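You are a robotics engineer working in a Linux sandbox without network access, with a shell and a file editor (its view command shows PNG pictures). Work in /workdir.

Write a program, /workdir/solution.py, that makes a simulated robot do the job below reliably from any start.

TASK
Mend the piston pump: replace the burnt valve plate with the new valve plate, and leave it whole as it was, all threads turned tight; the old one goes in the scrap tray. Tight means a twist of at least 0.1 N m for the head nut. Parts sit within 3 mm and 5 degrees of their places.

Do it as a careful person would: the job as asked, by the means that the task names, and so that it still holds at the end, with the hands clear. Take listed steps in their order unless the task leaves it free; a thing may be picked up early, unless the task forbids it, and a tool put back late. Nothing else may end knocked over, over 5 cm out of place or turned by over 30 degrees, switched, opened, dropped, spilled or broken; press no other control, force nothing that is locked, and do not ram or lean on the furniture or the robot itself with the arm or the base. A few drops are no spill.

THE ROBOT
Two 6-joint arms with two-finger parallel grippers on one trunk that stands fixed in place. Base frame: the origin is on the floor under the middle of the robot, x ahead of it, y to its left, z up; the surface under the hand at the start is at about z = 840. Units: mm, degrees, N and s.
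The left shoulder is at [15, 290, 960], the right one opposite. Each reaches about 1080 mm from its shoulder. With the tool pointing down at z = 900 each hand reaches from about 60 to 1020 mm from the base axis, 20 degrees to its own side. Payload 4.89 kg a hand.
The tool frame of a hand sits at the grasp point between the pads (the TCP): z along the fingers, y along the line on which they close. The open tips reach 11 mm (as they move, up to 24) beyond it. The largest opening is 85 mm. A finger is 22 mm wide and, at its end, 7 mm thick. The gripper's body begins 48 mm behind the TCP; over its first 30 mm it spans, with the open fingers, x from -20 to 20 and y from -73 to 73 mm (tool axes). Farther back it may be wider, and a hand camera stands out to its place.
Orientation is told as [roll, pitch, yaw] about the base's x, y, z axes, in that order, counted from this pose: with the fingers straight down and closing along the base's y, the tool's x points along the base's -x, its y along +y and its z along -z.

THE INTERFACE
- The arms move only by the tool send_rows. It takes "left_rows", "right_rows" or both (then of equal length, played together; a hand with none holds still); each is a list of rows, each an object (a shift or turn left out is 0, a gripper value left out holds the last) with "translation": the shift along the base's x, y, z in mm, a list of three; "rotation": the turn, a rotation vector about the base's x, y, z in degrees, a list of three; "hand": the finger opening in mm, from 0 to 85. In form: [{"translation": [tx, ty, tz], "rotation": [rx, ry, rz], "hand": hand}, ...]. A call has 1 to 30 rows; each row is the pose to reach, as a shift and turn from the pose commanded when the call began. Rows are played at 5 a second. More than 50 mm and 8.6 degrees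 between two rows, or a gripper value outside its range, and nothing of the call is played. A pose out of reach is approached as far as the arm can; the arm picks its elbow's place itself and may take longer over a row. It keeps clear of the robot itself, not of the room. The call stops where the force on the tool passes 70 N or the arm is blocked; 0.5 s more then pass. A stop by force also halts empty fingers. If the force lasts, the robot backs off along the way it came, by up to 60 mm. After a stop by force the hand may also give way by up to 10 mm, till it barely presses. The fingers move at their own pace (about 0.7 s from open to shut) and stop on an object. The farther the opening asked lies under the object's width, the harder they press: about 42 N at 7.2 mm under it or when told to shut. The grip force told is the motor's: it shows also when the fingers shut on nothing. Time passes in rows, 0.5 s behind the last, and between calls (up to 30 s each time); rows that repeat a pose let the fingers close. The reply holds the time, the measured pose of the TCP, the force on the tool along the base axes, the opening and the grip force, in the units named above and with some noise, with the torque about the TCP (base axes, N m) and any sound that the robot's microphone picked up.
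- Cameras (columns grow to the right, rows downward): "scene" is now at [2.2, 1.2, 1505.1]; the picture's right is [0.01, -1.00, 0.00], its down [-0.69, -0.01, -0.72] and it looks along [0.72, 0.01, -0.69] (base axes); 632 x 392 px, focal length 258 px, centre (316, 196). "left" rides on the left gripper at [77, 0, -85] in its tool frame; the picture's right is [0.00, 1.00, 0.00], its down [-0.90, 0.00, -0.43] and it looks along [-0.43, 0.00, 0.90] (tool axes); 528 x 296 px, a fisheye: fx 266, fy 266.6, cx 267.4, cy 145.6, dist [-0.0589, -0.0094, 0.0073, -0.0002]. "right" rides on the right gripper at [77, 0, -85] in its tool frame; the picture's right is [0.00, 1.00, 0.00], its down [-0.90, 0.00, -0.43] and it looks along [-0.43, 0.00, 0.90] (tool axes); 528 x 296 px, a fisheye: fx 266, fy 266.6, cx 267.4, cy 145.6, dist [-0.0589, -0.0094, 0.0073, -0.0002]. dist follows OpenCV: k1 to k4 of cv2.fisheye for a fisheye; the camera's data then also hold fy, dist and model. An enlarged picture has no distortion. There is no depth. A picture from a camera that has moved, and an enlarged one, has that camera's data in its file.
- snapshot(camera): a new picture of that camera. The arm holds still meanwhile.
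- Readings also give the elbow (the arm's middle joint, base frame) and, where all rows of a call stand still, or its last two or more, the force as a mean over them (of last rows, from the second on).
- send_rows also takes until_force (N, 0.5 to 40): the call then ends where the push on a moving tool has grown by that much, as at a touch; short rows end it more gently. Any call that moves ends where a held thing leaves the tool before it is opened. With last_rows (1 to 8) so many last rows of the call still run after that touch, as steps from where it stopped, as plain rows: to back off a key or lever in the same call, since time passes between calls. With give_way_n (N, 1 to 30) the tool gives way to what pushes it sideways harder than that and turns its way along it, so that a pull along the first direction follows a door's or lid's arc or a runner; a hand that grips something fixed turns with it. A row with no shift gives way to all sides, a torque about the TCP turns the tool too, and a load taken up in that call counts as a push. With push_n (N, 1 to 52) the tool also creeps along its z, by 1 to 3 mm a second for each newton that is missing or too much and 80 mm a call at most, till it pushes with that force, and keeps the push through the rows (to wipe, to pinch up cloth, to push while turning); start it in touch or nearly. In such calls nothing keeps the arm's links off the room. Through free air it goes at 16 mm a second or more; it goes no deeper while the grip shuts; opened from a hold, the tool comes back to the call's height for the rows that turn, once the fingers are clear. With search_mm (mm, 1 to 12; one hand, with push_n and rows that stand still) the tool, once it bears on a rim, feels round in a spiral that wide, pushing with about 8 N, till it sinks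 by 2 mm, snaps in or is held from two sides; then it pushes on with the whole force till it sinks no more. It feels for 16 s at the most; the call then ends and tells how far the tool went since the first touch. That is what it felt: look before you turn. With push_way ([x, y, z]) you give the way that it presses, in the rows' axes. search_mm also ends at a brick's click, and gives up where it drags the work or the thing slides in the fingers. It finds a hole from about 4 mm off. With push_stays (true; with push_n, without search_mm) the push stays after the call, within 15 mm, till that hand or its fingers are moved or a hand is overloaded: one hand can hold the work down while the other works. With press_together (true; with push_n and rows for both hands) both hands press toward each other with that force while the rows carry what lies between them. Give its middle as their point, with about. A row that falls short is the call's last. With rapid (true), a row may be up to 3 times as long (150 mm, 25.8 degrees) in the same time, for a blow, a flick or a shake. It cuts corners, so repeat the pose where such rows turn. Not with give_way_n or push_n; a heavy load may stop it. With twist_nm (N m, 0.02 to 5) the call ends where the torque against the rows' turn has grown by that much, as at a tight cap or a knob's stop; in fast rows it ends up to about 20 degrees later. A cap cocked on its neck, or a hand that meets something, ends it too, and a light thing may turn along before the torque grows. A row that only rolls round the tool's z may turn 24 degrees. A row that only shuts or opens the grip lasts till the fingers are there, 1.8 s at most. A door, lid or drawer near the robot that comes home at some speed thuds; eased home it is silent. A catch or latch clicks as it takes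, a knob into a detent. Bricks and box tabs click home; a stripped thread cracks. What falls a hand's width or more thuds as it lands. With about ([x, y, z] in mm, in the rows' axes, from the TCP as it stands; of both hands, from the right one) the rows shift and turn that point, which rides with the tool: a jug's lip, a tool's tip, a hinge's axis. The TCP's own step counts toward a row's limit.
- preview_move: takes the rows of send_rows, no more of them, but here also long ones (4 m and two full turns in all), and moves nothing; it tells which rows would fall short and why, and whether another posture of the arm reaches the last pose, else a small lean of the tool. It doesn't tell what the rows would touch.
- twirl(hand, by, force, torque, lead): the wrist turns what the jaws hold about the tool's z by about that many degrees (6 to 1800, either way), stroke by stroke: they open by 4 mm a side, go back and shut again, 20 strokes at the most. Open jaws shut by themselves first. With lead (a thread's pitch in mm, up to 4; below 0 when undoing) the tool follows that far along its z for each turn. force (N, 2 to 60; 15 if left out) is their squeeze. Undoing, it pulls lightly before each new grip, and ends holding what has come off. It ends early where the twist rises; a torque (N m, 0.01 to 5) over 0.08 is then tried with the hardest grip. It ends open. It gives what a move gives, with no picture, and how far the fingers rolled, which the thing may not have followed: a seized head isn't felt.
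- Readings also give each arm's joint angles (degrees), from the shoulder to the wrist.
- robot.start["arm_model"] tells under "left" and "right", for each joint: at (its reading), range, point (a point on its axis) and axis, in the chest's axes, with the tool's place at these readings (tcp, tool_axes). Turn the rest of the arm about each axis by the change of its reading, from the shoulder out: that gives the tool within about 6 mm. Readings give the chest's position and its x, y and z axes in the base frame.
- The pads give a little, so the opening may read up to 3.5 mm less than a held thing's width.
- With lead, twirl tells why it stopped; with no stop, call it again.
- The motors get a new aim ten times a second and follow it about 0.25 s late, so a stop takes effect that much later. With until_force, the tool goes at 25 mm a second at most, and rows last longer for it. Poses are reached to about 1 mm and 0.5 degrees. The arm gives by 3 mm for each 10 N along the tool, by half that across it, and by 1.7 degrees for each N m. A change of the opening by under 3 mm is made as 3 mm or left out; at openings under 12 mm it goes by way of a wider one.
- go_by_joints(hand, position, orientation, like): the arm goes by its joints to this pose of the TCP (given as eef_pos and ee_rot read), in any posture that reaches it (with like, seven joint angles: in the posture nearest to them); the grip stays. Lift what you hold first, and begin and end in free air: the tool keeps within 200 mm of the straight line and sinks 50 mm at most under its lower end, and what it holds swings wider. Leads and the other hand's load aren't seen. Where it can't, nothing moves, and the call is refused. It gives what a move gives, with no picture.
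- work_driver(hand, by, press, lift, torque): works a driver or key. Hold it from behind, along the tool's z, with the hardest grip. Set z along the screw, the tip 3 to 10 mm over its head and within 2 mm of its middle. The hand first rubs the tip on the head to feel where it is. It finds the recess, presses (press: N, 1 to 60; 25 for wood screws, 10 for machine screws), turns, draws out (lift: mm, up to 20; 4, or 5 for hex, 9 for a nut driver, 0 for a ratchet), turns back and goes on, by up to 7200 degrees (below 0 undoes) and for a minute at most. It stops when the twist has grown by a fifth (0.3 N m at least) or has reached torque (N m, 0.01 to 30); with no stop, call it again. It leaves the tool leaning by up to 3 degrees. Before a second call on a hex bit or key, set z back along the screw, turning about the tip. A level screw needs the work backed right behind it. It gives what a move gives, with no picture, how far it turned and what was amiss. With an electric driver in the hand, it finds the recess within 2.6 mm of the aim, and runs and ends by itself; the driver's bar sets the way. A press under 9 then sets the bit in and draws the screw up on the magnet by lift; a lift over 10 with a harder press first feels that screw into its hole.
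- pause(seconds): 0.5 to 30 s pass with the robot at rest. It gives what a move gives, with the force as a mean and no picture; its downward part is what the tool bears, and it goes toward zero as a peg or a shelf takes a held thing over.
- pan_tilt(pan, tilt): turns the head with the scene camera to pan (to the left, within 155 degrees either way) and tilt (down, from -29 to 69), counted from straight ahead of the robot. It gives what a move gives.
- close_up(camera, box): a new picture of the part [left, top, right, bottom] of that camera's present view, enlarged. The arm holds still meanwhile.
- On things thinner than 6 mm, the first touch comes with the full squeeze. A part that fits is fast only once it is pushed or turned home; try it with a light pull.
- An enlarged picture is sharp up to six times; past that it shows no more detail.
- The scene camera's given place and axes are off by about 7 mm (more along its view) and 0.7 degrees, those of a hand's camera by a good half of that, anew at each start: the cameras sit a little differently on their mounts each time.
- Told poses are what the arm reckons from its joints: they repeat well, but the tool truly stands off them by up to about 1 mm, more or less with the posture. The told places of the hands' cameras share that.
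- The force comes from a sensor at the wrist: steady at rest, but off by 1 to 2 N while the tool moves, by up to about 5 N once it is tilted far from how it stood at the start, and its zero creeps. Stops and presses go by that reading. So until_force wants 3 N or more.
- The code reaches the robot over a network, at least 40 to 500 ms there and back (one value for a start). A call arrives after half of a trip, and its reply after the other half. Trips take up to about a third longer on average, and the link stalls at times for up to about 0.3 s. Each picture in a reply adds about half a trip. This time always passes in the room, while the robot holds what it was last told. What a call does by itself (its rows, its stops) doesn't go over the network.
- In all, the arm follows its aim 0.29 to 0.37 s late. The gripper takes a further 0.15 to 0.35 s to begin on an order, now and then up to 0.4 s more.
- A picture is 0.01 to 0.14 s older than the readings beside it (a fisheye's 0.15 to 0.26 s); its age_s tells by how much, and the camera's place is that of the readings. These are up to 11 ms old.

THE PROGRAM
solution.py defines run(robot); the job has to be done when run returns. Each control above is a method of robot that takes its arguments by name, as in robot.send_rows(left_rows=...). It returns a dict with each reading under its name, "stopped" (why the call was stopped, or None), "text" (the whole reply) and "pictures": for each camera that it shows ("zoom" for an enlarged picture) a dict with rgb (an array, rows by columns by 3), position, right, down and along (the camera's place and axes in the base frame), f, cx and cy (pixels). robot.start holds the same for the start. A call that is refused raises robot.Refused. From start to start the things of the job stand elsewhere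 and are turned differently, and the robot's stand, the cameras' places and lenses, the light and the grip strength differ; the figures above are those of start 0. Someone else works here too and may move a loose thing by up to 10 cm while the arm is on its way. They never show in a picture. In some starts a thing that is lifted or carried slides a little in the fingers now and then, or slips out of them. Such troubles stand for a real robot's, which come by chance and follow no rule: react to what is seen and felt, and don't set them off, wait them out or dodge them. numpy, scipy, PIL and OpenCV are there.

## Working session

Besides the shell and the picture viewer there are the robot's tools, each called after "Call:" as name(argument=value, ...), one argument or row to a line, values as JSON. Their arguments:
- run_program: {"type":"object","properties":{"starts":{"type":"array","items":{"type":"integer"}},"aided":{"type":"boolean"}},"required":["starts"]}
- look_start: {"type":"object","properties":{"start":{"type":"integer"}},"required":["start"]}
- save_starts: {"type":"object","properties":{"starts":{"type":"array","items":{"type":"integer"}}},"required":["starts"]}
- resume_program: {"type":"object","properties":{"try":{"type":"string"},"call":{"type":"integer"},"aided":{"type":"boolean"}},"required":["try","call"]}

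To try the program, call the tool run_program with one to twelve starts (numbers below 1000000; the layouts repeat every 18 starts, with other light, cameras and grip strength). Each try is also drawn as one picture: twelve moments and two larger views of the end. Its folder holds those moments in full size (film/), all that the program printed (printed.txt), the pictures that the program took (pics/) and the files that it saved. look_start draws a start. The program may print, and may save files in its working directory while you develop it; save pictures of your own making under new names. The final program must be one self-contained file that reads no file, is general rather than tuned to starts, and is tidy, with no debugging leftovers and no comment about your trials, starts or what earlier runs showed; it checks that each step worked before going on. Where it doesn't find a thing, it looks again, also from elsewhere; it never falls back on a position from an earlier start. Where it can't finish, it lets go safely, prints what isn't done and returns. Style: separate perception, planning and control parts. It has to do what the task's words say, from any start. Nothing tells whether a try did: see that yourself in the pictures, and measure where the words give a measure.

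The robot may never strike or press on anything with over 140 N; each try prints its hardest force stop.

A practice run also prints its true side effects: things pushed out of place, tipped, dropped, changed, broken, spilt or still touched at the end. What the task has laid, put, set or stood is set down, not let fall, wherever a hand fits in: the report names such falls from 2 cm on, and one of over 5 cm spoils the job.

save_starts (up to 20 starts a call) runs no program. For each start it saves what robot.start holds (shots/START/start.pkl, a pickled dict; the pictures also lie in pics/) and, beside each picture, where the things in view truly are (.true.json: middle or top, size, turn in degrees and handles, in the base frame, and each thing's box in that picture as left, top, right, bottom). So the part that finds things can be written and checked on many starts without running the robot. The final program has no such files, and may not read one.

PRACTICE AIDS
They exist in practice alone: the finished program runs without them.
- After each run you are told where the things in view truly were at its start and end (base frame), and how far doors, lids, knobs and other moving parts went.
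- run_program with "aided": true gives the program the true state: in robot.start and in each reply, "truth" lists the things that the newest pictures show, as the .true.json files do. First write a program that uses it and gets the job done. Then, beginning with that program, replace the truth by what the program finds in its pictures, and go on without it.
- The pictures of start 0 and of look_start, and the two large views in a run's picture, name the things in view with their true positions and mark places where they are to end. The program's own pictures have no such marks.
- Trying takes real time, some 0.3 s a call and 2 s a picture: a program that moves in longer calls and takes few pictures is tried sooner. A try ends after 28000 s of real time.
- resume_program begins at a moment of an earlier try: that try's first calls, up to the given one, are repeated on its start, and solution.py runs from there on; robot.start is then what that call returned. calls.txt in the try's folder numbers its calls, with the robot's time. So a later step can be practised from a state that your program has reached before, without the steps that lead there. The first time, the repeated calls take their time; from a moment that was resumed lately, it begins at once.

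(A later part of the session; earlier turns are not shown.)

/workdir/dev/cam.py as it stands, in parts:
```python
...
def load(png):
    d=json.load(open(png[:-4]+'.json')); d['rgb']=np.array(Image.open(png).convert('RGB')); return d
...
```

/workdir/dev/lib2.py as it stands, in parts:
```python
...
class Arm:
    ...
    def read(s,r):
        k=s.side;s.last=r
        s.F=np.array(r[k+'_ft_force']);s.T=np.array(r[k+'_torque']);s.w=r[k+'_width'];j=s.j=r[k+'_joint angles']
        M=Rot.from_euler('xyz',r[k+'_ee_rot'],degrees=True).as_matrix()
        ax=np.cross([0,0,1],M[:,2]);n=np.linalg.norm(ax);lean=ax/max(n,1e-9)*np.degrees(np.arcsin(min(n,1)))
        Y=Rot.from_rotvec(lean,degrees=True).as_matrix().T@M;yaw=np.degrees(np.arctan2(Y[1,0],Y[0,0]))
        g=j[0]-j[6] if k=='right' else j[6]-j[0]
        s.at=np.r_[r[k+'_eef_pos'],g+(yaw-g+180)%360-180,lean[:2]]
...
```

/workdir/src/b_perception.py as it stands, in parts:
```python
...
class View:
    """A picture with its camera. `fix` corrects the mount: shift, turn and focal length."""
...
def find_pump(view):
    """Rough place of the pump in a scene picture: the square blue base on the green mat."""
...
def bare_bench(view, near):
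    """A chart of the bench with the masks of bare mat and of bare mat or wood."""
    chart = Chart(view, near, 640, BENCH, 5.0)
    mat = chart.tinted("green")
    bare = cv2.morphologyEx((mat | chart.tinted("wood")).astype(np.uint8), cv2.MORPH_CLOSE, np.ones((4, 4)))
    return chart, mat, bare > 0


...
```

```bash
cd /workdir && cat src/e_job.py; cat dev/log.py dev/test2.py dev/t6.py dev/build.sh dev/ed.py
```

```text
# ======================================================================================
# The job
# ======================================================================================

TRIES = 4
TURN_HOLD = 37.0        # TCP over a seated nut's foot: any lower, the turning fingers meet the head's block
TURN_OPENING = 19.0
SHIFTS = (0, 1.5, -1.5, 3, -3, 4.5, -4.5)       # where a part may have slid to, along the fingers
STROKE = 300.0          # a whole number of flats
FREE_TURNS = 5.85       # a nut runs freely for this many turns before it seats
TIGHT = 0.19            # twist to tighten to


class Job:
    def __init__(self, robot):
        self.robot = robot
        self.arms = [Arm(robot, side) for side in ("left", "right")]
        self.arm = None         # works on the pump
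        self.active = None      # is out over the bench
        self.site = self.layout = self.tray = None
        self.parts = []
        self.held = None

    # ---- getting about ---------------------------------------------------------------

    def rest(self, arm):
        """Draw an arm up and back to its own side."""
        xy = arm.reach.shoulder[:2] + [300, -60 * arm.reach.inward]
        if self.active is arm:
            self.back_out(arm)
            arm.travel(pose(xy, 1290, arm.reach.azimuth(xy)), self.site.travel_height() + 40)
            self.active = None
        else:
            arm.move(pose(xy, 1290, arm.aim[3]))

    def use(self, arm):
        if self.active not in (None, arm):
            self.rest(self.active)
        self.active = arm
        return arm

    def back_out(self, arm, hold=TIP):
        """Rise to travel height, drawing in as far as the arm's reach makes needful."""
        if arm.aim[2] < self.site.travel_height(hold) - 1:
            top = at_height(arm.aim, self.site.travel_height(hold))
            tops = (shifted(top, -back * heading(arm.reach.azimuth(top))) for back in range(0, 130, 15))
            arm.move(next(filter(arm.reach.reaches, tops), top))

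    def go(self, target, opening=None):
        """Take the active hand, with what it holds, over everything to a pose."""
        hold = self.held.kind.hold if self.held else TIP
        self.active.travel(target, self.site.travel_height(hold), opening)

    def view_pose(self, xy, z, yaw, beyond=25.0):
        """A pose from which the active hand's camera looks down on a place."""
        reach = self.active.reach
        poses = [pose(xy + ahead * heading(yaw), z, reach.yaw_like(xy, yaw)) for ahead in np.arange(beyond, -90, -15)]
        return next(filter(reach.reaches, poses), None)

    # ---- finding things --------------------------------------------------------------

    def survey(self):
        """Find pump and tray with the head camera, and choose the arm that works on the pump."""
        for arm in self.arms:
            self.rest(arm)
        for pan in (None, 0, 35, -35, 70, -70):
            if pan is not None:
                self.robot.pan_tilt(pan=pan, tilt=45)
            view = View(self.robot.snapshot(camera="scene")["pictures"]["scene"])
            seen = find_pump(view)
            tray = None if seen is None else find_tray(view, seen, 350)
            if tray is not None:
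                break
        else:
            raise Trouble("pump and scrap tray not found")
        # The leaflet stands right of the pump, so the left arm is better where both reach.
        self.arm = min(self.arms, key=lambda arm: distance(arm.reach.shoulder, seen) + 20 * arm.reach.inward)
        self.site = Site(seen, 0.0, BENCH)
        self.measure_pump()
        self.tray = tray[0] + self.site.xy - seen, tray[1]
        self.layout = Layout(view, seen, self.site, self.tray)

    def head_view(self, yaw, within, aside=0.0):
        """A picture of the head on the pump and the head's place in it, or None."""
        site, arm = self.site, self.active
        foot = site.bench + HEAD_SEAT
        where = self.view_pose(site.xy + aside * heading(yaw + 90), foot + 108 + within / 2, yaw)
        if where is None:
            return None
        self.go(where, OPEN)
        view = arm.close_up(site.xy, foot + 34, HEAD.radius + within)
        place = view and measure_disc(view, HEAD, site.xy, foot, within, slack=2.5)
        return None if place is None else (view.picture, place)

    def measure_pump(self):
        """Calibrate the camera on the head, which gives the pump's place; then feel its height."""
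        site, arm = self.site, self.use(self.arm)
        azimuth = arm.reach.azimuth(site.xy)
        first = next(filter(None, (self.head_view(azimuth + turn, 55) for turn in (0, -60, 60, -120))), None)
        if first is None:
            raise Trouble("the pump's head not found")
        site.xy = first[1][:2]
        views = []
        for turns in ((-135, -45, -45, 45, 135, 135), (90, 90, 0, -90), (-160, -20, 20, 160)):
            views += filter(None, (self.head_view(azimuth + turn, 18, 40 * (-1) ** index)
                                   for index, turn in enumerate(turns)))
            if len(views) >= 5:
                arm.fix, place, error = calibrate(*zip(*views), site.bench + HEAD_SEAT)
                if error < 0.35:
                    break
        else:
            raise Trouble("the pump's head could not be measured")
        site.xy, site.angle = place[:2], place[2]
        site.bench = self.feel_head() - NUT_SEAT
        arm.fix, place, _ = calibrate(*zip(*views), site.bench + HEAD_SEAT)
        site.xy, site.angle = place[:2], place[2]

    def feel_head(self):
        """Height of the head's top face, felt with the shut fingers between two nuts."""
        site, arm = self.site, self.arm
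        yaw = arm.reach.yaw_like(site.xy, site.angle, 180)
        face = pose(site.xy - 36 * heading(yaw), site.bench + NUT_SEAT + TIP, yaw)
        self.go(at_height(face, site.travel_height()), 4)
        arm.move(shifted(face, z=30))
        if not (arm.feel(shifted(face, z=7), force=4) or arm.feel(shifted(face, z=-14), force=4, step=2)):
            raise Trouble("the head is not where it was seen")
        return arm.at[2] - TIP

    def ready_camera(self, arm):
        """Calibrate the second arm's camera on the head before it is first used."""
        site = self.site
        for turn in (0, -30, 30) if arm.fix is NO_FIX else ():
            found = self.head_view(arm.reach.azimuth(site.xy) + turn, 18)
            if found:
                known = np.r_[site.xy, site.angle]
                fix, _, error = calibrate([found[0]], [found[1]], site.bench + HEAD_SEAT, known)
                if error < 0.4:
                    arm.fix = fix
                    return

    def measure(self, part, near, within):
        """Look closely for a part near a place, and note where it is. True if it is there."""
        kind = part.kind
        view = self.active.close_up(near, part.foot + kind.height / 2, kind.radius + within + 8)
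        if view is None:
            return False
        if kind is NUT:
            places = (measure_nut(view, xy, part.foot) for xy in find_nuts(view, near, part.foot, within))
            place = next((found for found in places if found is not None), None)
        else:
            place = measure_disc(view, kind, near, part.foot, within, part.angle)
        if place is not None:
            part.xy, part.angle = place[:2], place[2]
        return place is not None

    def search(self, part, near, within):
        """Look for a part on the bench from above, from one side after the other."""
        arm, site = self.active, self.site
        others = [other.xy for other in self.parts if other is not part and not other.on_pump]
        for turn in (0, 60, -60, 120, -120, 165):
            where = self.view_pose(near, site.travel_height() + 10, arm.reach.azimuth(near) + turn, beyond=70)
            if where is None:
                continue
            self.go(where, OPEN)
            view = arm.snapshot()
            if part.kind is NUT:
                spots = find_nuts(view, near, part.foot, within)
            else:
                spots = find_discs(view, part.kind, near, part.foot, within, count=4)
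            for xy in spots[:6]:
                if all(distance(xy, other) > 12 for other in others) and self.measure(part, xy, 12):
                    return
        raise Trouble(f"the {part.name} not found")

    def look_at_tray(self):
        """Note where the tray is now; the hand looks past what it may hold."""
        arm = self.active
        height = self.site.travel_height(PLATE.hold)
        for turn in (0, 0, -50, 50, -110, 110):
            middle = self.tray[0]
            where = self.view_pose(middle, height, arm.reach.azimuth(middle) + turn, beyond=105)
            if where is not None:
                self.go(where)
                found = find_tray(arm.snapshot(), middle, 130)
                if found is not None:
                    self.tray = found[:2]
                    if found[2]:
                        return
        raise Trouble("the scrap tray not found")

    # ---- taking and laying down ------------------------------------------------------

    def clasp(self, part):
        """Shut the fingers on a part. True if its width is right; if not, they open again."""
        arm = self.active
        arm.fingers(0)
        if arm.holds(part.kind):
            self.held = part
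        else:
            arm.fingers(part.kind.opening)
        return self.held is part

    def release(self, opening):
        """Open the fingers and draw them up off the part."""
        arm, kind = self.active, self.held.kind
        self.held = None
        arm.glide([(arm.aim, opening)] + line(arm.aim, shifted(arm.aim, z=kind.height + TIP - kind.hold + 12), 15))

    def best_approach(self, part, leaning):
        """The arm and the way with which to take a part from the bench."""
        options = []
        for arm in self.arms if leaning else [self.arm]:
            way = plan_approach(arm.reach, self.site, part, leaning)
            if way:
                options.append((way.merit + 4 * (arm is self.active), arm, way))
        return max(options, key=lambda option: option[0], default=(0, None, None))[1:]

    def pick(self, part, leaning=False):
        """Take a part from the bench, after a close look at it, and lift it clear."""
        for _ in range(2 * TRIES):
            arm, way = self.best_approach(part, leaning)
            if way is None and part.kind is PLATE and not leaning:
                self.bring_near(part)
                continue
            if way is None:
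                raise Trouble(f"the {part.name} is out of reach")
            self.ready_camera(self.use(arm))
            self.go(way.top, OPEN)
            arm.move(way.hover)
            before = np.r_[part.xy, part.angle]
            if not self.measure(part, part.xy, 14):
                arm.move(way.top)
                self.search(part, part.xy, 150)
                continue
            turn = wrap(part.angle - before[2], 60 if leaning else part.kind.grip_step)
            shift = part.xy - before[:2]
            if np.hypot(*shift) < 12 and (abs(turn) < 10 or part.kind is NUT):
                way.grip = grip_pose(part, way.grip[3] + turn, way.grip[4:] @ heading(way.grip[3] - 90))
                if self.reach_down(part, way.grip, 12 * leaning) and self.clasp(part):
                    arm.move(shifted(way.grip, z=25), step=10)
                    arm.move(at_height(way.grip, way.hover[2]), pose(way.top, way.top[2], way.grip[3], way.grip[4:]))
                    return
                arm.move(at_height(way.grip, way.hover[2]))
            arm.move(way.top)
        raise Trouble(f"the {part.name} could not be picked up")

    def reach_down(self, part, grip, wider=0.0):
        """Lower the open fingers round a part. True if nothing was in their way."""
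        arm, kind = self.active, part.kind
        above = shifted(grip, z=kind.height + TIP - kind.hold + 10)
        return not arm.feel(above, grip, force=6, opening=kind.opening + wider) or arm.at[2] < grip[2] + 3.5

    def lay(self, part, hand, xy, level):
        """Set the held part down at a place. True if it met a surface at about that level."""
        arm = self.active
        down = shifted(hand, xy, level)
        self.go(shifted(down, z=36))
        if not arm.feel(shifted(down, z=-12), force=4):
            raise Trouble(f"nothing bears the {part.name}")
        if arm.at[2] > down[2] + 12:
            return False
        part.xy, part.foot = xy, level
        self.release(part.kind.opening + 6)
        return True

    def hand_on(self, part):
        """The pose of the hand if the part that it holds stood at the origin."""
        aim = self.active.aim
        return grip_pose(Part("", part.kind, np.zeros(2), 0.0, 0.0), aim[3], aim[4:] @ heading(aim[3] - 90))

    def park(self, part):
        """Lay the held part on a free piece of the bench."""
        arm, hand = self.active, self.hand_on(part)
        turn = 0.0
        if np.hypot(*hand[4:]) < 1:
            hand = pose((0, 0), part.kind.hold, arm.reach.azimuth(self.site.xy))
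            turn = hand[3] - arm.aim[3]
        taken = [(other.xy, other.kind.room) for other in self.parts if other is not part and not other.on_pump]
        taken.append((self.tray[0], TRAY_SIDE / 2))
        for _ in range(TRIES):
            xy = self.layout.spot(part.kind, arm.reach, hand, self.arm.reach, taken)
            if xy is None:
                break
            if self.lay(part, hand, xy, self.layout.level(xy)):
                part.angle += turn
                return
            taken.append((xy, 40))
        raise Trouble(f"no room for the {part.name}")

    def bring_near(self, plate):
        """Fetch a plate with a leaning hand to where the working arm takes it from above."""
        self.pick(plate, leaning=True)
        self.park(plate)

    def scrap(self, plate):
        """Lay the held plate in the tray."""
        arm = self.arm
        for _ in range(TRIES):
            self.look_at_tray()
            hand = pose((0, 0), PLATE.hold, arm.aim[3])
            if self.lay(plate, hand, self.tray[0], self.site.bench + TRAY_FLOOR):
                return
        raise Trouble("the burnt plate does not go into the tray")

    # ---- on and off the pump ---------------------------------------------------------

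    def seat_pose(self, part):
        site, kind = self.site, part.kind
        yaw = self.arm.reach.yaw_like(site.xy, site.angle + kind.grip_yaw, kind.grip_step)
        return pose(site.xy, site.bench + kind.seat + kind.hold, yaw)

    def lift_off(self, part):
        """Take head, baffle or plate off the pump."""
        arm, grip = self.use(self.arm), self.seat_pose(part)
        self.go(at_height(grip, self.site.travel_height()), part.kind.opening)
        if not (self.reach_down(part, grip) and self.clasp(part)):
            raise Trouble(f"the {part.name} could not be gripped")
        if arm.feel(at_height(arm.aim, self.site.bench + STUD_TOP + part.kind.hold + 3), force=25):
            raise Trouble(f"the {part.name} does not come off")
        part.on_pump = False

    def fit(self, part):
        """Put the held head, baffle or plate in its place on the pump, feeling for it along the fingers."""
        arm, site, kind = self.arm, self.site, part.kind
        seat = self.seat_pose(part)
        half_turns = round((arm.aim[3] + site.angle - part.angle - seat[3]) / 180)
        seat[3] = arm.reach.yaw_like(site.xy, seat[3] + 180 * half_turns)
        entry = at_height(seat, site.bench + (PIN_TOP if kind is BAFFLE else STUD_TOP) + kind.hold)
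        self.go(shifted(entry, z=18))
        for shift in SHIFTS:
            aside = shift * heading(seat[3])
            if shift:
                arm.move(at_height(arm.aim, max(entry[2], arm.aim[2]) + 5), step=5)
            touched = (arm.feel(shifted(entry, aside, arm.aim[2] - entry[2]), shifted(entry, aside, -6), force=7, step=3)
                       or arm.feel(shifted(seat, aside, -8), force=8))
            if touched and arm.at[2] < seat[2] + 6:
                part.xy, part.foot, part.angle, part.on_pump = site.xy, site.bench + kind.seat, site.angle, True
                self.release(kind.opening)
                return
        raise Trouble(f"the {part.name} does not go on")

    # ---- threads ---------------------------------------------------------------------

    def turn_pose(self, nut, turn):
        """The hand on a nut on its stud, rolled by `turn` from the middle of its range."""
        return pose(nut.xy, self.site.bench + NUT_SEAT + TURN_HOLD, self.arm.reach.azimuth(nut.xy) + turn)

    def check_nut(self):
        if not self.arm.holds(NUT):
            raise Trouble("the fingers have lost the nut")

    def undo(self, nut):
        """Unscrew a nut and lift it off its stud. A light pull after each stroke tells when it is free."""
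        arm = self.use(self.arm)
        start = self.turn_pose(nut, 155 - STROKE)
        end = shifted(start, z=PITCH * STROKE / 360, yaw=STROKE)
        pulled = shifted(end, z=3.5)
        first = shifted(start, yaw=wrap(nut.angle - start[3] - 15, 60) + 15)
        self.go(shifted(first, z=24), TURN_OPENING)
        unloaded = arm.push
        if arm.feel(first, force=6) or not self.clasp(nut):
            raise Trouble("a head nut could not be gripped")
        rows = roll(arm.aim, end)
        for _ in range(14):
            arm.play(rows + [(pulled, None)])
            self.check_nut()
            nut.angle = end[3]
            if arm.push > unloaded - 3 and not arm.feel(shifted(pulled, z=7), force=5, step=3):
                nut.on_pump = False
                return
            rows = [(end, None), (end, TURN_OPENING), *roll(end, start), (start, 0), *roll(start, end)]
        raise Trouble("a head nut does not come off")

    def start_thread(self, nut, stud):
        """Press the held nut lightly on a stud and turn it until a pull no longer lifts it."""
        arm, site = self.arm, self.site
        entry = pose(stud, site.bench + STUD_TOP + NUT.hold, arm.reach.azimuth(stud) + STROKE / 2)
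        self.go(shifted(entry, z=14))
        unloaded = arm.push
        for shift in SHIFTS[:5]:
            aside = shift * heading(entry[3])
            if not arm.feel(shifted(entry, aside, arm.aim[2] - entry[2]), shifted(entry, aside, -8), force=4, step=3):
                raise Trouble("the nut misses its stud")
            pressed = shifted(arm.aim, z=-1.2)
            end = shifted(pressed, z=-PITCH * STROKE / 360, yaw=-STROKE)
            arm.play([(pressed, None), *roll(pressed, end), (shifted(end, z=4.5), None)])
            if arm.push < unloaded - 3:
                nut.xy, nut.foot, nut.angle, nut.on_pump = stud, site.bench + NUT_SEAT, end[3], True
                arm.play([(shifted(end, z=1), None)])
                return
            arm.move(shifted(arm.aim, z=5), shifted(arm.aim, z=5, yaw=STROKE))
        raise Trouble("the nut does not take on its thread")

    def run_down(self, nut):
        """Turn a started nut down, stroke by stroke, until it is tight."""
        arm, turned_by = self.arm, STROKE
        top = shifted(self.turn_pose(nut, STROKE / 2), z=0.5)
        end = shifted(top, z=-PITCH * STROKE / 360, yaw=-STROKE)
        for _ in range(14):
            start = shifted(top, yaw=wrap(arm.aim[3] - top[3] + 20, 60) - 20)
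            arm.play([(arm.aim, TURN_OPENING), *roll(arm.aim, start), (start, None)])
            slack = arm.twist
            arm.fingers(0)
            self.check_nut()
            pace = 23.5 if turned_by + STROKE < 360 * FREE_TURNS else 6
            met = arm.play(roll(start, end, pace), twist_nm=0.06)
            turned_by += start[3] - arm.aim[3]
            nut.angle = arm.aim[3]
            if met and self.tighten(slack, end[3] - 12) and turned_by > 360 * (FREE_TURNS - 1):
                return
        raise Trouble("a head nut does not get tight")

    def tighten(self, slack, limit):
        """Turn on in small steps. True once the twist is reached; False if it does not build up."""
        arm = self.arm
        for step in range(14):
            if arm.aim[3] < limit or (step > 4 and arm.twist - slack < 0.05):
                break
            arm.play([(shifted(arm.aim, yaw=-2.5), None)] * 3)
            if arm.twist - slack > TIGHT:
                return True
        return False

    def screw_on(self, nut, stud):
        self.start_thread(nut, stud)
        self.run_down(nut)
        self.release(TURN_OPENING)

    # ---- the whole -------------------------------------------------------------------

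    def take(self, part):
        if not part.on_pump:
            self.pick(part)
        elif part.kind is NUT:
            self.undo(part)
        else:
            self.lift_off(part)

    def let_go(self):
        """Leave a held part on the pump if it sits there, or else lay it on the bench."""
        part = self.held
        if part and part.on_pump:
            self.release(TURN_OPENING if part.kind is NUT else part.kind.opening)
        elif part:
            self.park(part)

    def find_again(self, part):
        """Look where a part that has slipped out of the fingers has come to lie."""
        arm = self.active
        self.held, below = None, arm.at[:2]
        self.back_out(arm)
        if not part.on_pump:
            part.xy, part.foot = below, self.layout.level(below)
            self.search(part, below, 250)

    def carry(self, part, put, take=None):
        """Take a part and put it somewhere, starting over after a slip or a step that failed."""
        for tries_left in range(TRIES - 1, -1, -1):
            try:
                (take or self.take)(part)
                put(part)
                return
            except Slipped:
                print(f"The {part.name} slipped out of the fingers.")
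                self.find_again(part)
            except Trouble as trouble:
                if not tries_left:
                    raise
                print(f"Trying again: {trouble}.")
                self.let_go()
                self.back_out(self.active)
        raise Trouble(f"the {part.name} keeps slipping")

    def steps(self):
        """The job as (what, how); the parts are known once the first step is done."""
        yield "find the pump", self.survey
        site = self.site

        def mounted(name, kind, xy=site.xy):
            return Part(name, kind, xy, site.bench + kind.seat, site.angle, on_pump=True)

        nuts = [mounted("head nut", NUT, stud) for stud in site.studs()]
        head, baffle, burnt = mounted("head", HEAD), mounted("oil baffle", BAFFLE), mounted("burnt valve plate", PLATE)
        new = Part("new valve plate", PLATE, site.xy, site.bench + MAT, 0.0)
        self.parts = [*nuts, head, baffle, burnt, new]
        yield "find the new valve plate", lambda: self.search(new, site.xy, 400)
        yield "lay it ready", lambda: self.carry(new, self.park, lambda part: self.pick(part, leaning=True))
        for part in (*nuts, head, baffle):
            yield f"take off the {part.name}", lambda: self.carry(part, self.park)
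        yield "scrap the burnt valve plate", lambda: self.carry(burnt, self.scrap)
        for part in (new, baffle, head):
            yield f"fit the {part.name}", lambda: self.carry(part, self.fit)
        for nut, stud in zip(nuts, site.studs()):
            yield "screw on a head nut", lambda: self.carry(nut, lambda part: self.screw_on(part, stud))


# ---- dev logging ----
import time as _time
class _Log:
    def __init__(s, r): s._r = r; s.start = r.start; s.Refused = r.Refused; s.n = 0; s.truth = r.start.get('truth'); s.t0 = _time.time()
    def __getattr__(s, name):
        f = getattr(s._r, name)
        def call(**kw):
            import sys
            fr = sys._getframe(1); who = []
            while fr:
                if fr.f_code.co_name not in ('_send', 'play', '<genexpr>', 'glide', 'run', '_run', '<module>', '_run_code', '_run_module_as_main'): who.append(fr.f_code.co_name)
                fr = fr.f_back
            r = f(**kw); s.n += 1
            if r.get('truth'): s.truth = r['truth']
            w = '<'.join(who[:3])
            if name == 'send_rows':
                k = 'left' if 'left_rows' in kw else 'right'
                st = (r['stopped'] or '')
                st = 'TOUCH' if 'changed by as much' in st else st[:200]
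                ex = {a: b for a, b in r.items() if not a.startswith(('left', 'right', 'chest', 'head', 'pictures', 'stopped')) and a not in ('t', 'text', 'truth')}
                print(s.n, r['t'], k[0], w, len(kw[k + '_rows']), r[k + '_eef_pos'], r[k + '_ee_rot'], 'F', r[k + '_ft_force'], 'Tz', r[k + '_torque'][2], 'w', r[k + '_width'], round(r[k + '_grip_force']), st, ex or '', 'real', round(_time.time() - s.t0))
            else:
                print(s.n, name, w, kw, 'real', round(_time.time() - s.t0))
            return r
        return call
def _truth(robot, *names):
    for t in robot.truth or []:
        if any(n in t['name'] for n in names): print('      T', [v for k, v in t.items() if k not in ('box', 'size')])
def _spy(name):
    f = globals()[name]
    def g(*a, **k):
        t = _time.time(); r = f(*a, **k)
        def sh(v):
            if isinstance(v, (tuple, list)): return [sh(x) for x in v]
            return np.round(v, 2).tolist() if isinstance(v, (np.ndarray, float)) else v
        print('   ', name, [sh(x) for x in a[1:] if isinstance(x, (np.ndarray, float, int))], '->', sh(r), '%.1fs' % (_time.time() - t)); return r
    globals()[name] = g
for _n in ('find_pump', 'find_tray', 'measure_disc', 'calibrate', 'measure_nut', 'find_nuts'): _spy(_n)
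def run(robot):
    robot=_Log(robot)
    job=Job(robot)
    try:
        for what,how in job.steps():
            print('==',what);how()
            if job.parts and 'find' not in what: _truth(robot,'valve','oil','pad','nut')
        job.look_at_tray();print(job.measure(job.parts[6],job.tray[0],25))
        job.head_view(job.arm.reach.azimuth(job.site.xy),18)
        job.rest(job.arm)
    except Trouble as e:
        print('TROUBLE',e)
import sys,glob,pickle;sys.path.insert(0,'dev')
from cam import load
from PIL import Image
exec(''.join(open(f'src/{n}.py').read() for n in ('a_model','b_perception','c_planning')))
st=pickle.load(open('shots/0/start.pkl','rb'))
R={s:Reach(s,st) for s in ('left','right')}
ims=[]
for s in range(18):
    p=load(f'shots/{s}/pics/000_scene.png');v=View(p)
    if s==13: C=np.array([795,230.]);a=45
    else: C=np.array([725.,0 if s in (1,2,10,11,14,17) else -100]);a=0
    if s==8: C[0]=775
    seen=find_pump(v);tr=find_tray(v,seen,300);site=Site(C,a,840);tray=(tr[0]+C-seen,tr[1])
    L=Layout(v,seen,site,tray);arm=R['left' if C[1]>-50 else 'right']
    taken=[(tray[0],75)];im=L.chart.rgb.astype(np.uint8).copy();out=[]
    for k in (PLATE,NUT,NUT,NUT,NUT,HEAD,BAFFLE):
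        hand=pose((0,0),k.hold,arm.azimuth(C));r=arm
        if k is PLATE: r=R['left'];hand=grip_pose(Part('',k,np.zeros(2),0,0),a-50,30)
        xy=L.spot(k,r,hand,arm,taken)
        if xy is None: out.append(None);continue
        taken.append((xy,k.room));out.append((*turned(xy-C,-a).round().astype(int).tolist(),int(L.level(xy)-840)))
        cv2.circle(im,tuple(((xy-L.chart.xy[0,0])/5).astype(int).tolist()),int(k.radius/5),(255,0,255),1)
    print(s,out);ims.append(cv2.resize(im[::-1][70:220,10:170],None,fx=2,fy=2))
Image.fromarray(np.vstack([np.hstack(ims[i:i+6]) for i in (0,6,12)])).save('pics/a.png')
#!/bin/bash
# build.sh [extra files...]
cd /workdir; cat src/a_model.py src/b_perception.py src/c_planning.py src/d_control.py src/e_job.py "$@" > solution.py; python3 -m py_compile solution.py && wc -l solution.py
def sub(f,a,b):
    f='/workdir/src/'+f if not f.startswith('dev') else '/workdir/'+f
    s=open(f).read();assert s.count(a)==1,(f,a,s.count(a));open(f,'w').write(s.replace(a,b))
def cut(f,a,b,new):
    f='/workdir/src/'+f
    s=open(f).read();i=s.index(a);j=s.index(b,i) if b else len(s);open(f,'w').write(s[:i]+new+s[j:])
```

```bash
cd /workdir && python3 dev/t6.py; cat dev/lay.py; cat dev/cam.py
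```

```text
0 [(-190, -190, 0), (-255, -125, 0), (-130, -75, 2), (-160, -35, 2), (-280, -170, 0), (-200, -335, 0), (-285, -240, 0)]
1 [(-190, -185, 0), (-130, -75, 2), (-150, -25, 2), (-270, -145, 0), (-280, -195, 0), (-380, -160, 0), (-255, -270, 0)]
2 [(-175, -175, 0), (-260, -145, 0), (-130, -75, 2), (-150, -30, 2), (-265, -195, 0), (-370, -170, 0), (-240, -260, 0)]
3 [(-135, -170, 0), (-215, -125, 0), (-225, -175, 0), (-130, -260, 0), (-265, -120, 0), (-235, -280, 0), (-140, -55, 2)]
4 [(-130, -175, 0), (-210, -130, 0), (-220, -180, 0), (-260, -130, 0), (-130, -75, 2), (-145, -320, 0), (-190, -45, 2)]
5 [(-190, -185, 0), (-260, -125, 0), (-145, -40, 2), (-280, -170, 0), (-185, -275, 0), (0, -350, 0), (-210, -55, 2)]
6 [(-230, -230, 0), (-210, -130, 0), (-260, -130, 0), (-130, -75, 2), (-160, -35, 2), (-370, -180, 0), (-225, -340, 0)]
7 [(-165, -170, 0), (-245, -125, 0), (-130, -75, 2), (-155, -260, 0), (-150, -30, 2), (-305, -210, 0), (-210, -60, 2)]
8 [(-250, -235, 0), (-210, -125, 0), (-260, -125, 0), (-130, -75, 2), (-150, -30, 2), (-385, -180, 0), (-215, -55, 2)]
9 [(-150, -170, 0), (-230, -125, 0), (-240, -175, 0), (-130, -75, 2), (-150, -30, 2), (-170, -315, 0), (-210, -60, 2)]
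10 [(-115, -165, 0), (-195, -120, 0), (-205, -170, 0), (-245, -130, 0), (-185, -220, 0), (-290, -230, 0), (-145, -40, 2)]
11 [(-240, -230, 0), (-210, -125, 0), (-145, -40, 2), (-280, -150, 0), (-175, -80, 2), (-385, -165, 0), (-335, -280, 0)]
12 [(-260, -260, 0), (-115, -125, 0), (-130, -75, 2), (-160, -35, 2), (-205, -335, 0), (-160, -430, 0), (-355, -185, 0)]
13 [None, (-159, -53, 2), (177, 113, 2), (-209, -53, 2), None, None, None]
14 [(-210, -215, 0), (-145, -40, 2), (-265, -145, 0), (-180, -75, 2), (-295, -185, 0), (-400, -165, 0), (-310, -255, 0)]
15 [(-185, -190, 0), (-250, -125, 0), (-140, -55, 2), (-275, -170, 0), (-190, -280, 0), (10, -365, 0), (-210, -65, 2)]
16 [(-125, -175, 0), (-205, -130, 0), (-215, -180, 0), (-255, -130, 0), (-125, -265, 0), (-230, -285, 0), (-140, -55, 2)]
17 [(-370, -240, 0), (-130, -75, 2), (-150, -25, 2), (-290, -300, 0), (-340, -325, 0), None, None]
import json,pickle,numpy as np,glob
for s in range(18):
    T={}
    for f in glob.glob(f'shots/{s}/pics/*.true.json'):
        for t in json.load(open(f))['things']:
            if t['name']=='head nut':
                T.setdefault('nuts',set()).add((tuple(t['centre']),t['yaw']))
            else: T[t['name']]=t
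    d=pickle.load(open(f'shots/{s}/start.pkl','rb'))
    h=T['pad head'];C=np.array(h['centre'][:2]);a=np.radians(h['yaw']-180);R=np.array([[np.cos(a),-np.sin(a)],[np.sin(a),np.cos(a)]])
    loc=lambda t:np.round((np.array(t['centre'][:2])-C)@R).astype(int).tolist()
    p=T.get('valve plate');l=T.get('piston pump leaflet')
    print(s,'pump',h['centre'],h['yaw'],'plate',p and (p['centre'][:2],p['yaw'],loc(p)),'tray',T.get('scrap tray') and (loc(T['scrap tray']),T['scrap tray']['yaw']),'leaf',l and (loc(l),l['yaw']),'L',d['left_eef_pos'],'R',d['right_eef_pos'],d['chest position'],d['head pan, tilt'])
    print('     nuts',[(np.round((np.array(c[:2])-C)@R).tolist(),y) for c,y in T.get('nuts',[])],[ (k,loc(v)) for k,v in T.items() if k not in('nuts','pad head','valve plate','piston pump leaflet','scrap tray','scrap') and 'centre' in v])
import json,numpy as np,cv2
from PIL import Image
from scipy.spatial.transform import Rotation as Rot
def load(png):
    d=json.load(open(png[:-4]+'.json')); d['rgb']=np.array(Image.open(png).convert('RGB')); return d
def frame(p,corr=None):
    A=np.array([p['right'],p['down'],p['along']],float).T
    u,_,vt=np.linalg.svd(A);A=u@vt
    o=np.array(p['position'],float)
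    if corr is not None:
        o=o+A@corr[:3]; A=A@Rot.from_rotvec(corr[3:6],degrees=True).as_matrix()
    return o,A
def proj(p,X,corr=None):
    o,A=frame(p,corr); c=(np.asarray(X,float)-o)@A
    k=1+(corr[6] if corr is not None and len(corr)>6 else 0)
    x,y=c[...,0]/c[...,2],c[...,1]/c[...,2]
    if 'dist' in p:
        r=np.hypot(x,y)+1e-12;th=np.arctan(r);d=p['dist'];t2=th*th
        s=th*(1+t2*(d[0]+t2*(d[1]+t2*(d[2]+t2*d[3]))))/r;x,y=x*s,y*s
    return np.stack([p['f']*k*x+p['cx'],p.get('fy',p['f'])*k*y+p['cy']],-1)
def ortho(p,c,half,res,corr=None):
    g=np.arange(-half,half+1e-6,res)
    X=np.stack(np.broadcast_arrays(c[0]+g[None,:],c[1]-g[:,None],c[2]),-1)
    uv=proj(p,X,corr).astype(np.float32)
    return cv2.remap(p['rgb'],uv[...,0],uv[...,1],cv2.INTER_LINEAR)
```

View /workdir/pics/a.png

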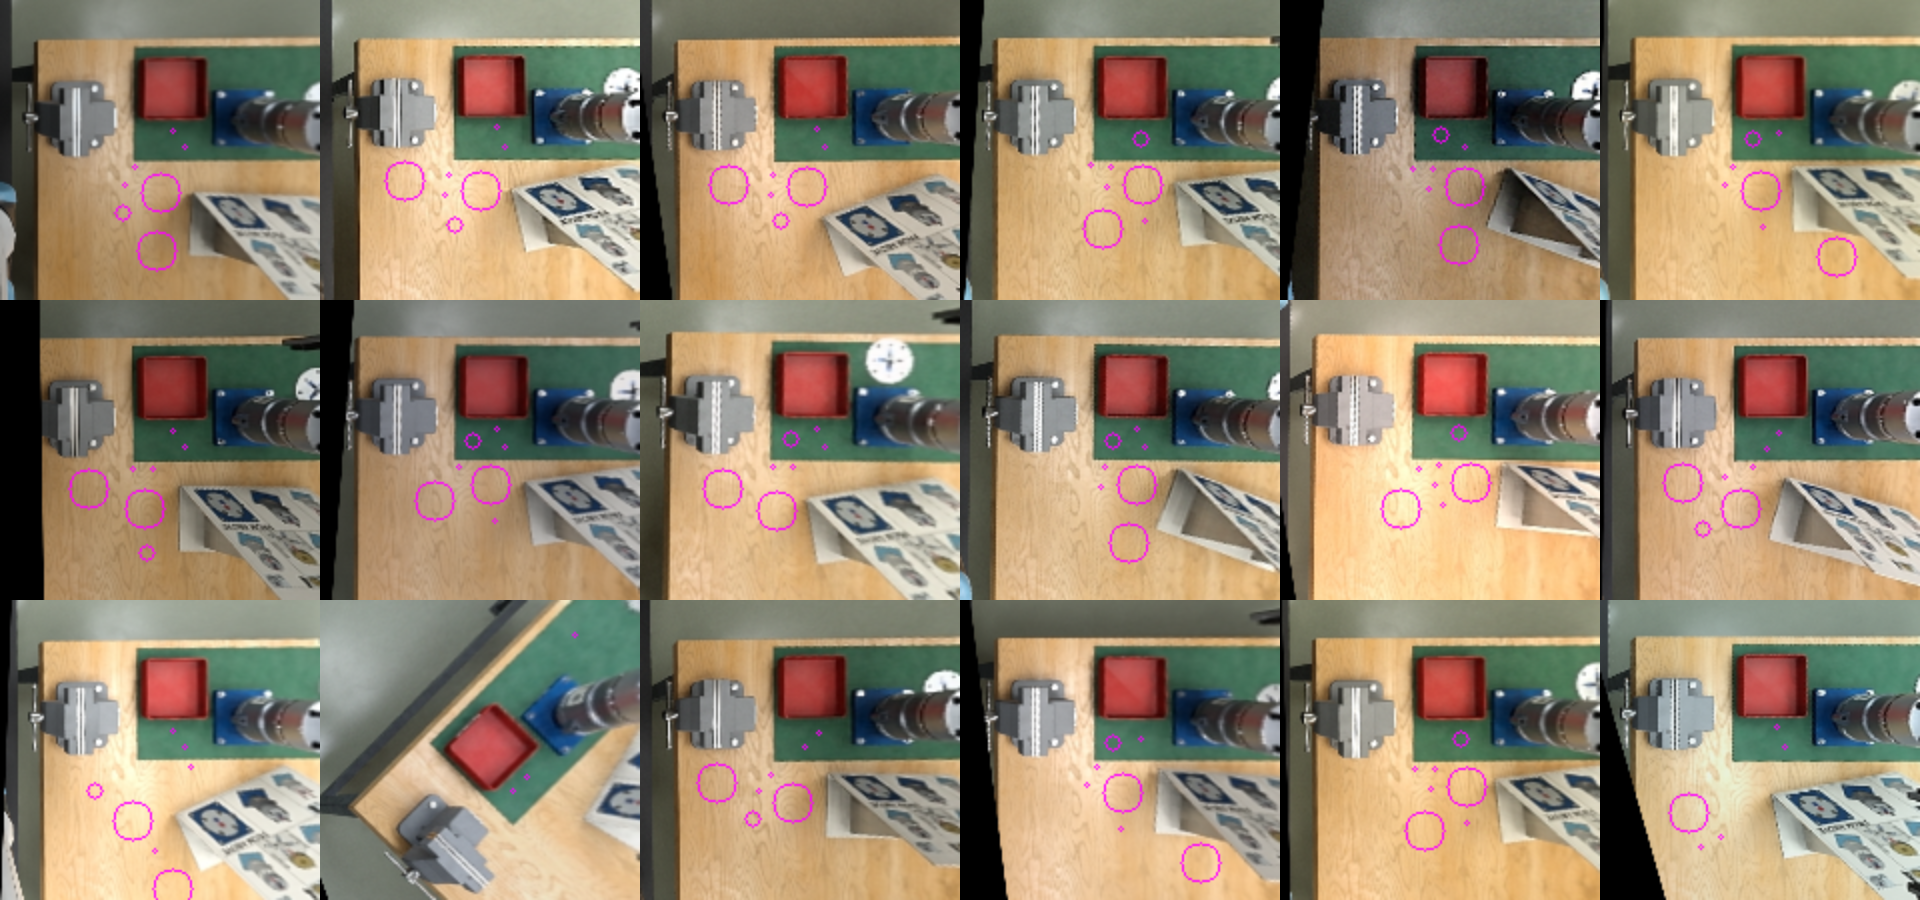

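View /workdir/start0/pics/000_scene.png

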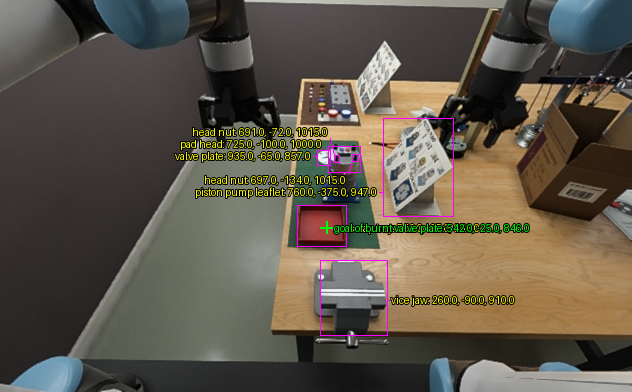

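```bash
cd /workdir && cat > dev/t7.py <<'EOF'
import sys,glob,pickle;sys.path.insert(0,'dev')
from cam import load
from PIL import Image
exec(''.join(open(f'src/{n}.py').read() for n in ('a_model','b_perception','c_planning')))
ims=[]
for s in range(18):
    p=load(f'shots/{s}/pics/000_scene.png');v=View(p)
    seen=find_pump(v)
    ch,mat,bare=bare_bench(v,seen)
    im=ch.rgb.copy();im[~bare]=im[~bare]*0.5+np.array([0,0,127]);
    ims.append(cv2.resize(im.astype(np.uint8)[::-1][50:250,0:200],None,fx=1.6,fy=1.6))
Image.fromarray(np.vstack([np.hstack(ims[i:i+6]) for i in (0,6,12)])).save('pics/a.png')
EOF
python3 dev/t7.py
```

```text
(no output)
```

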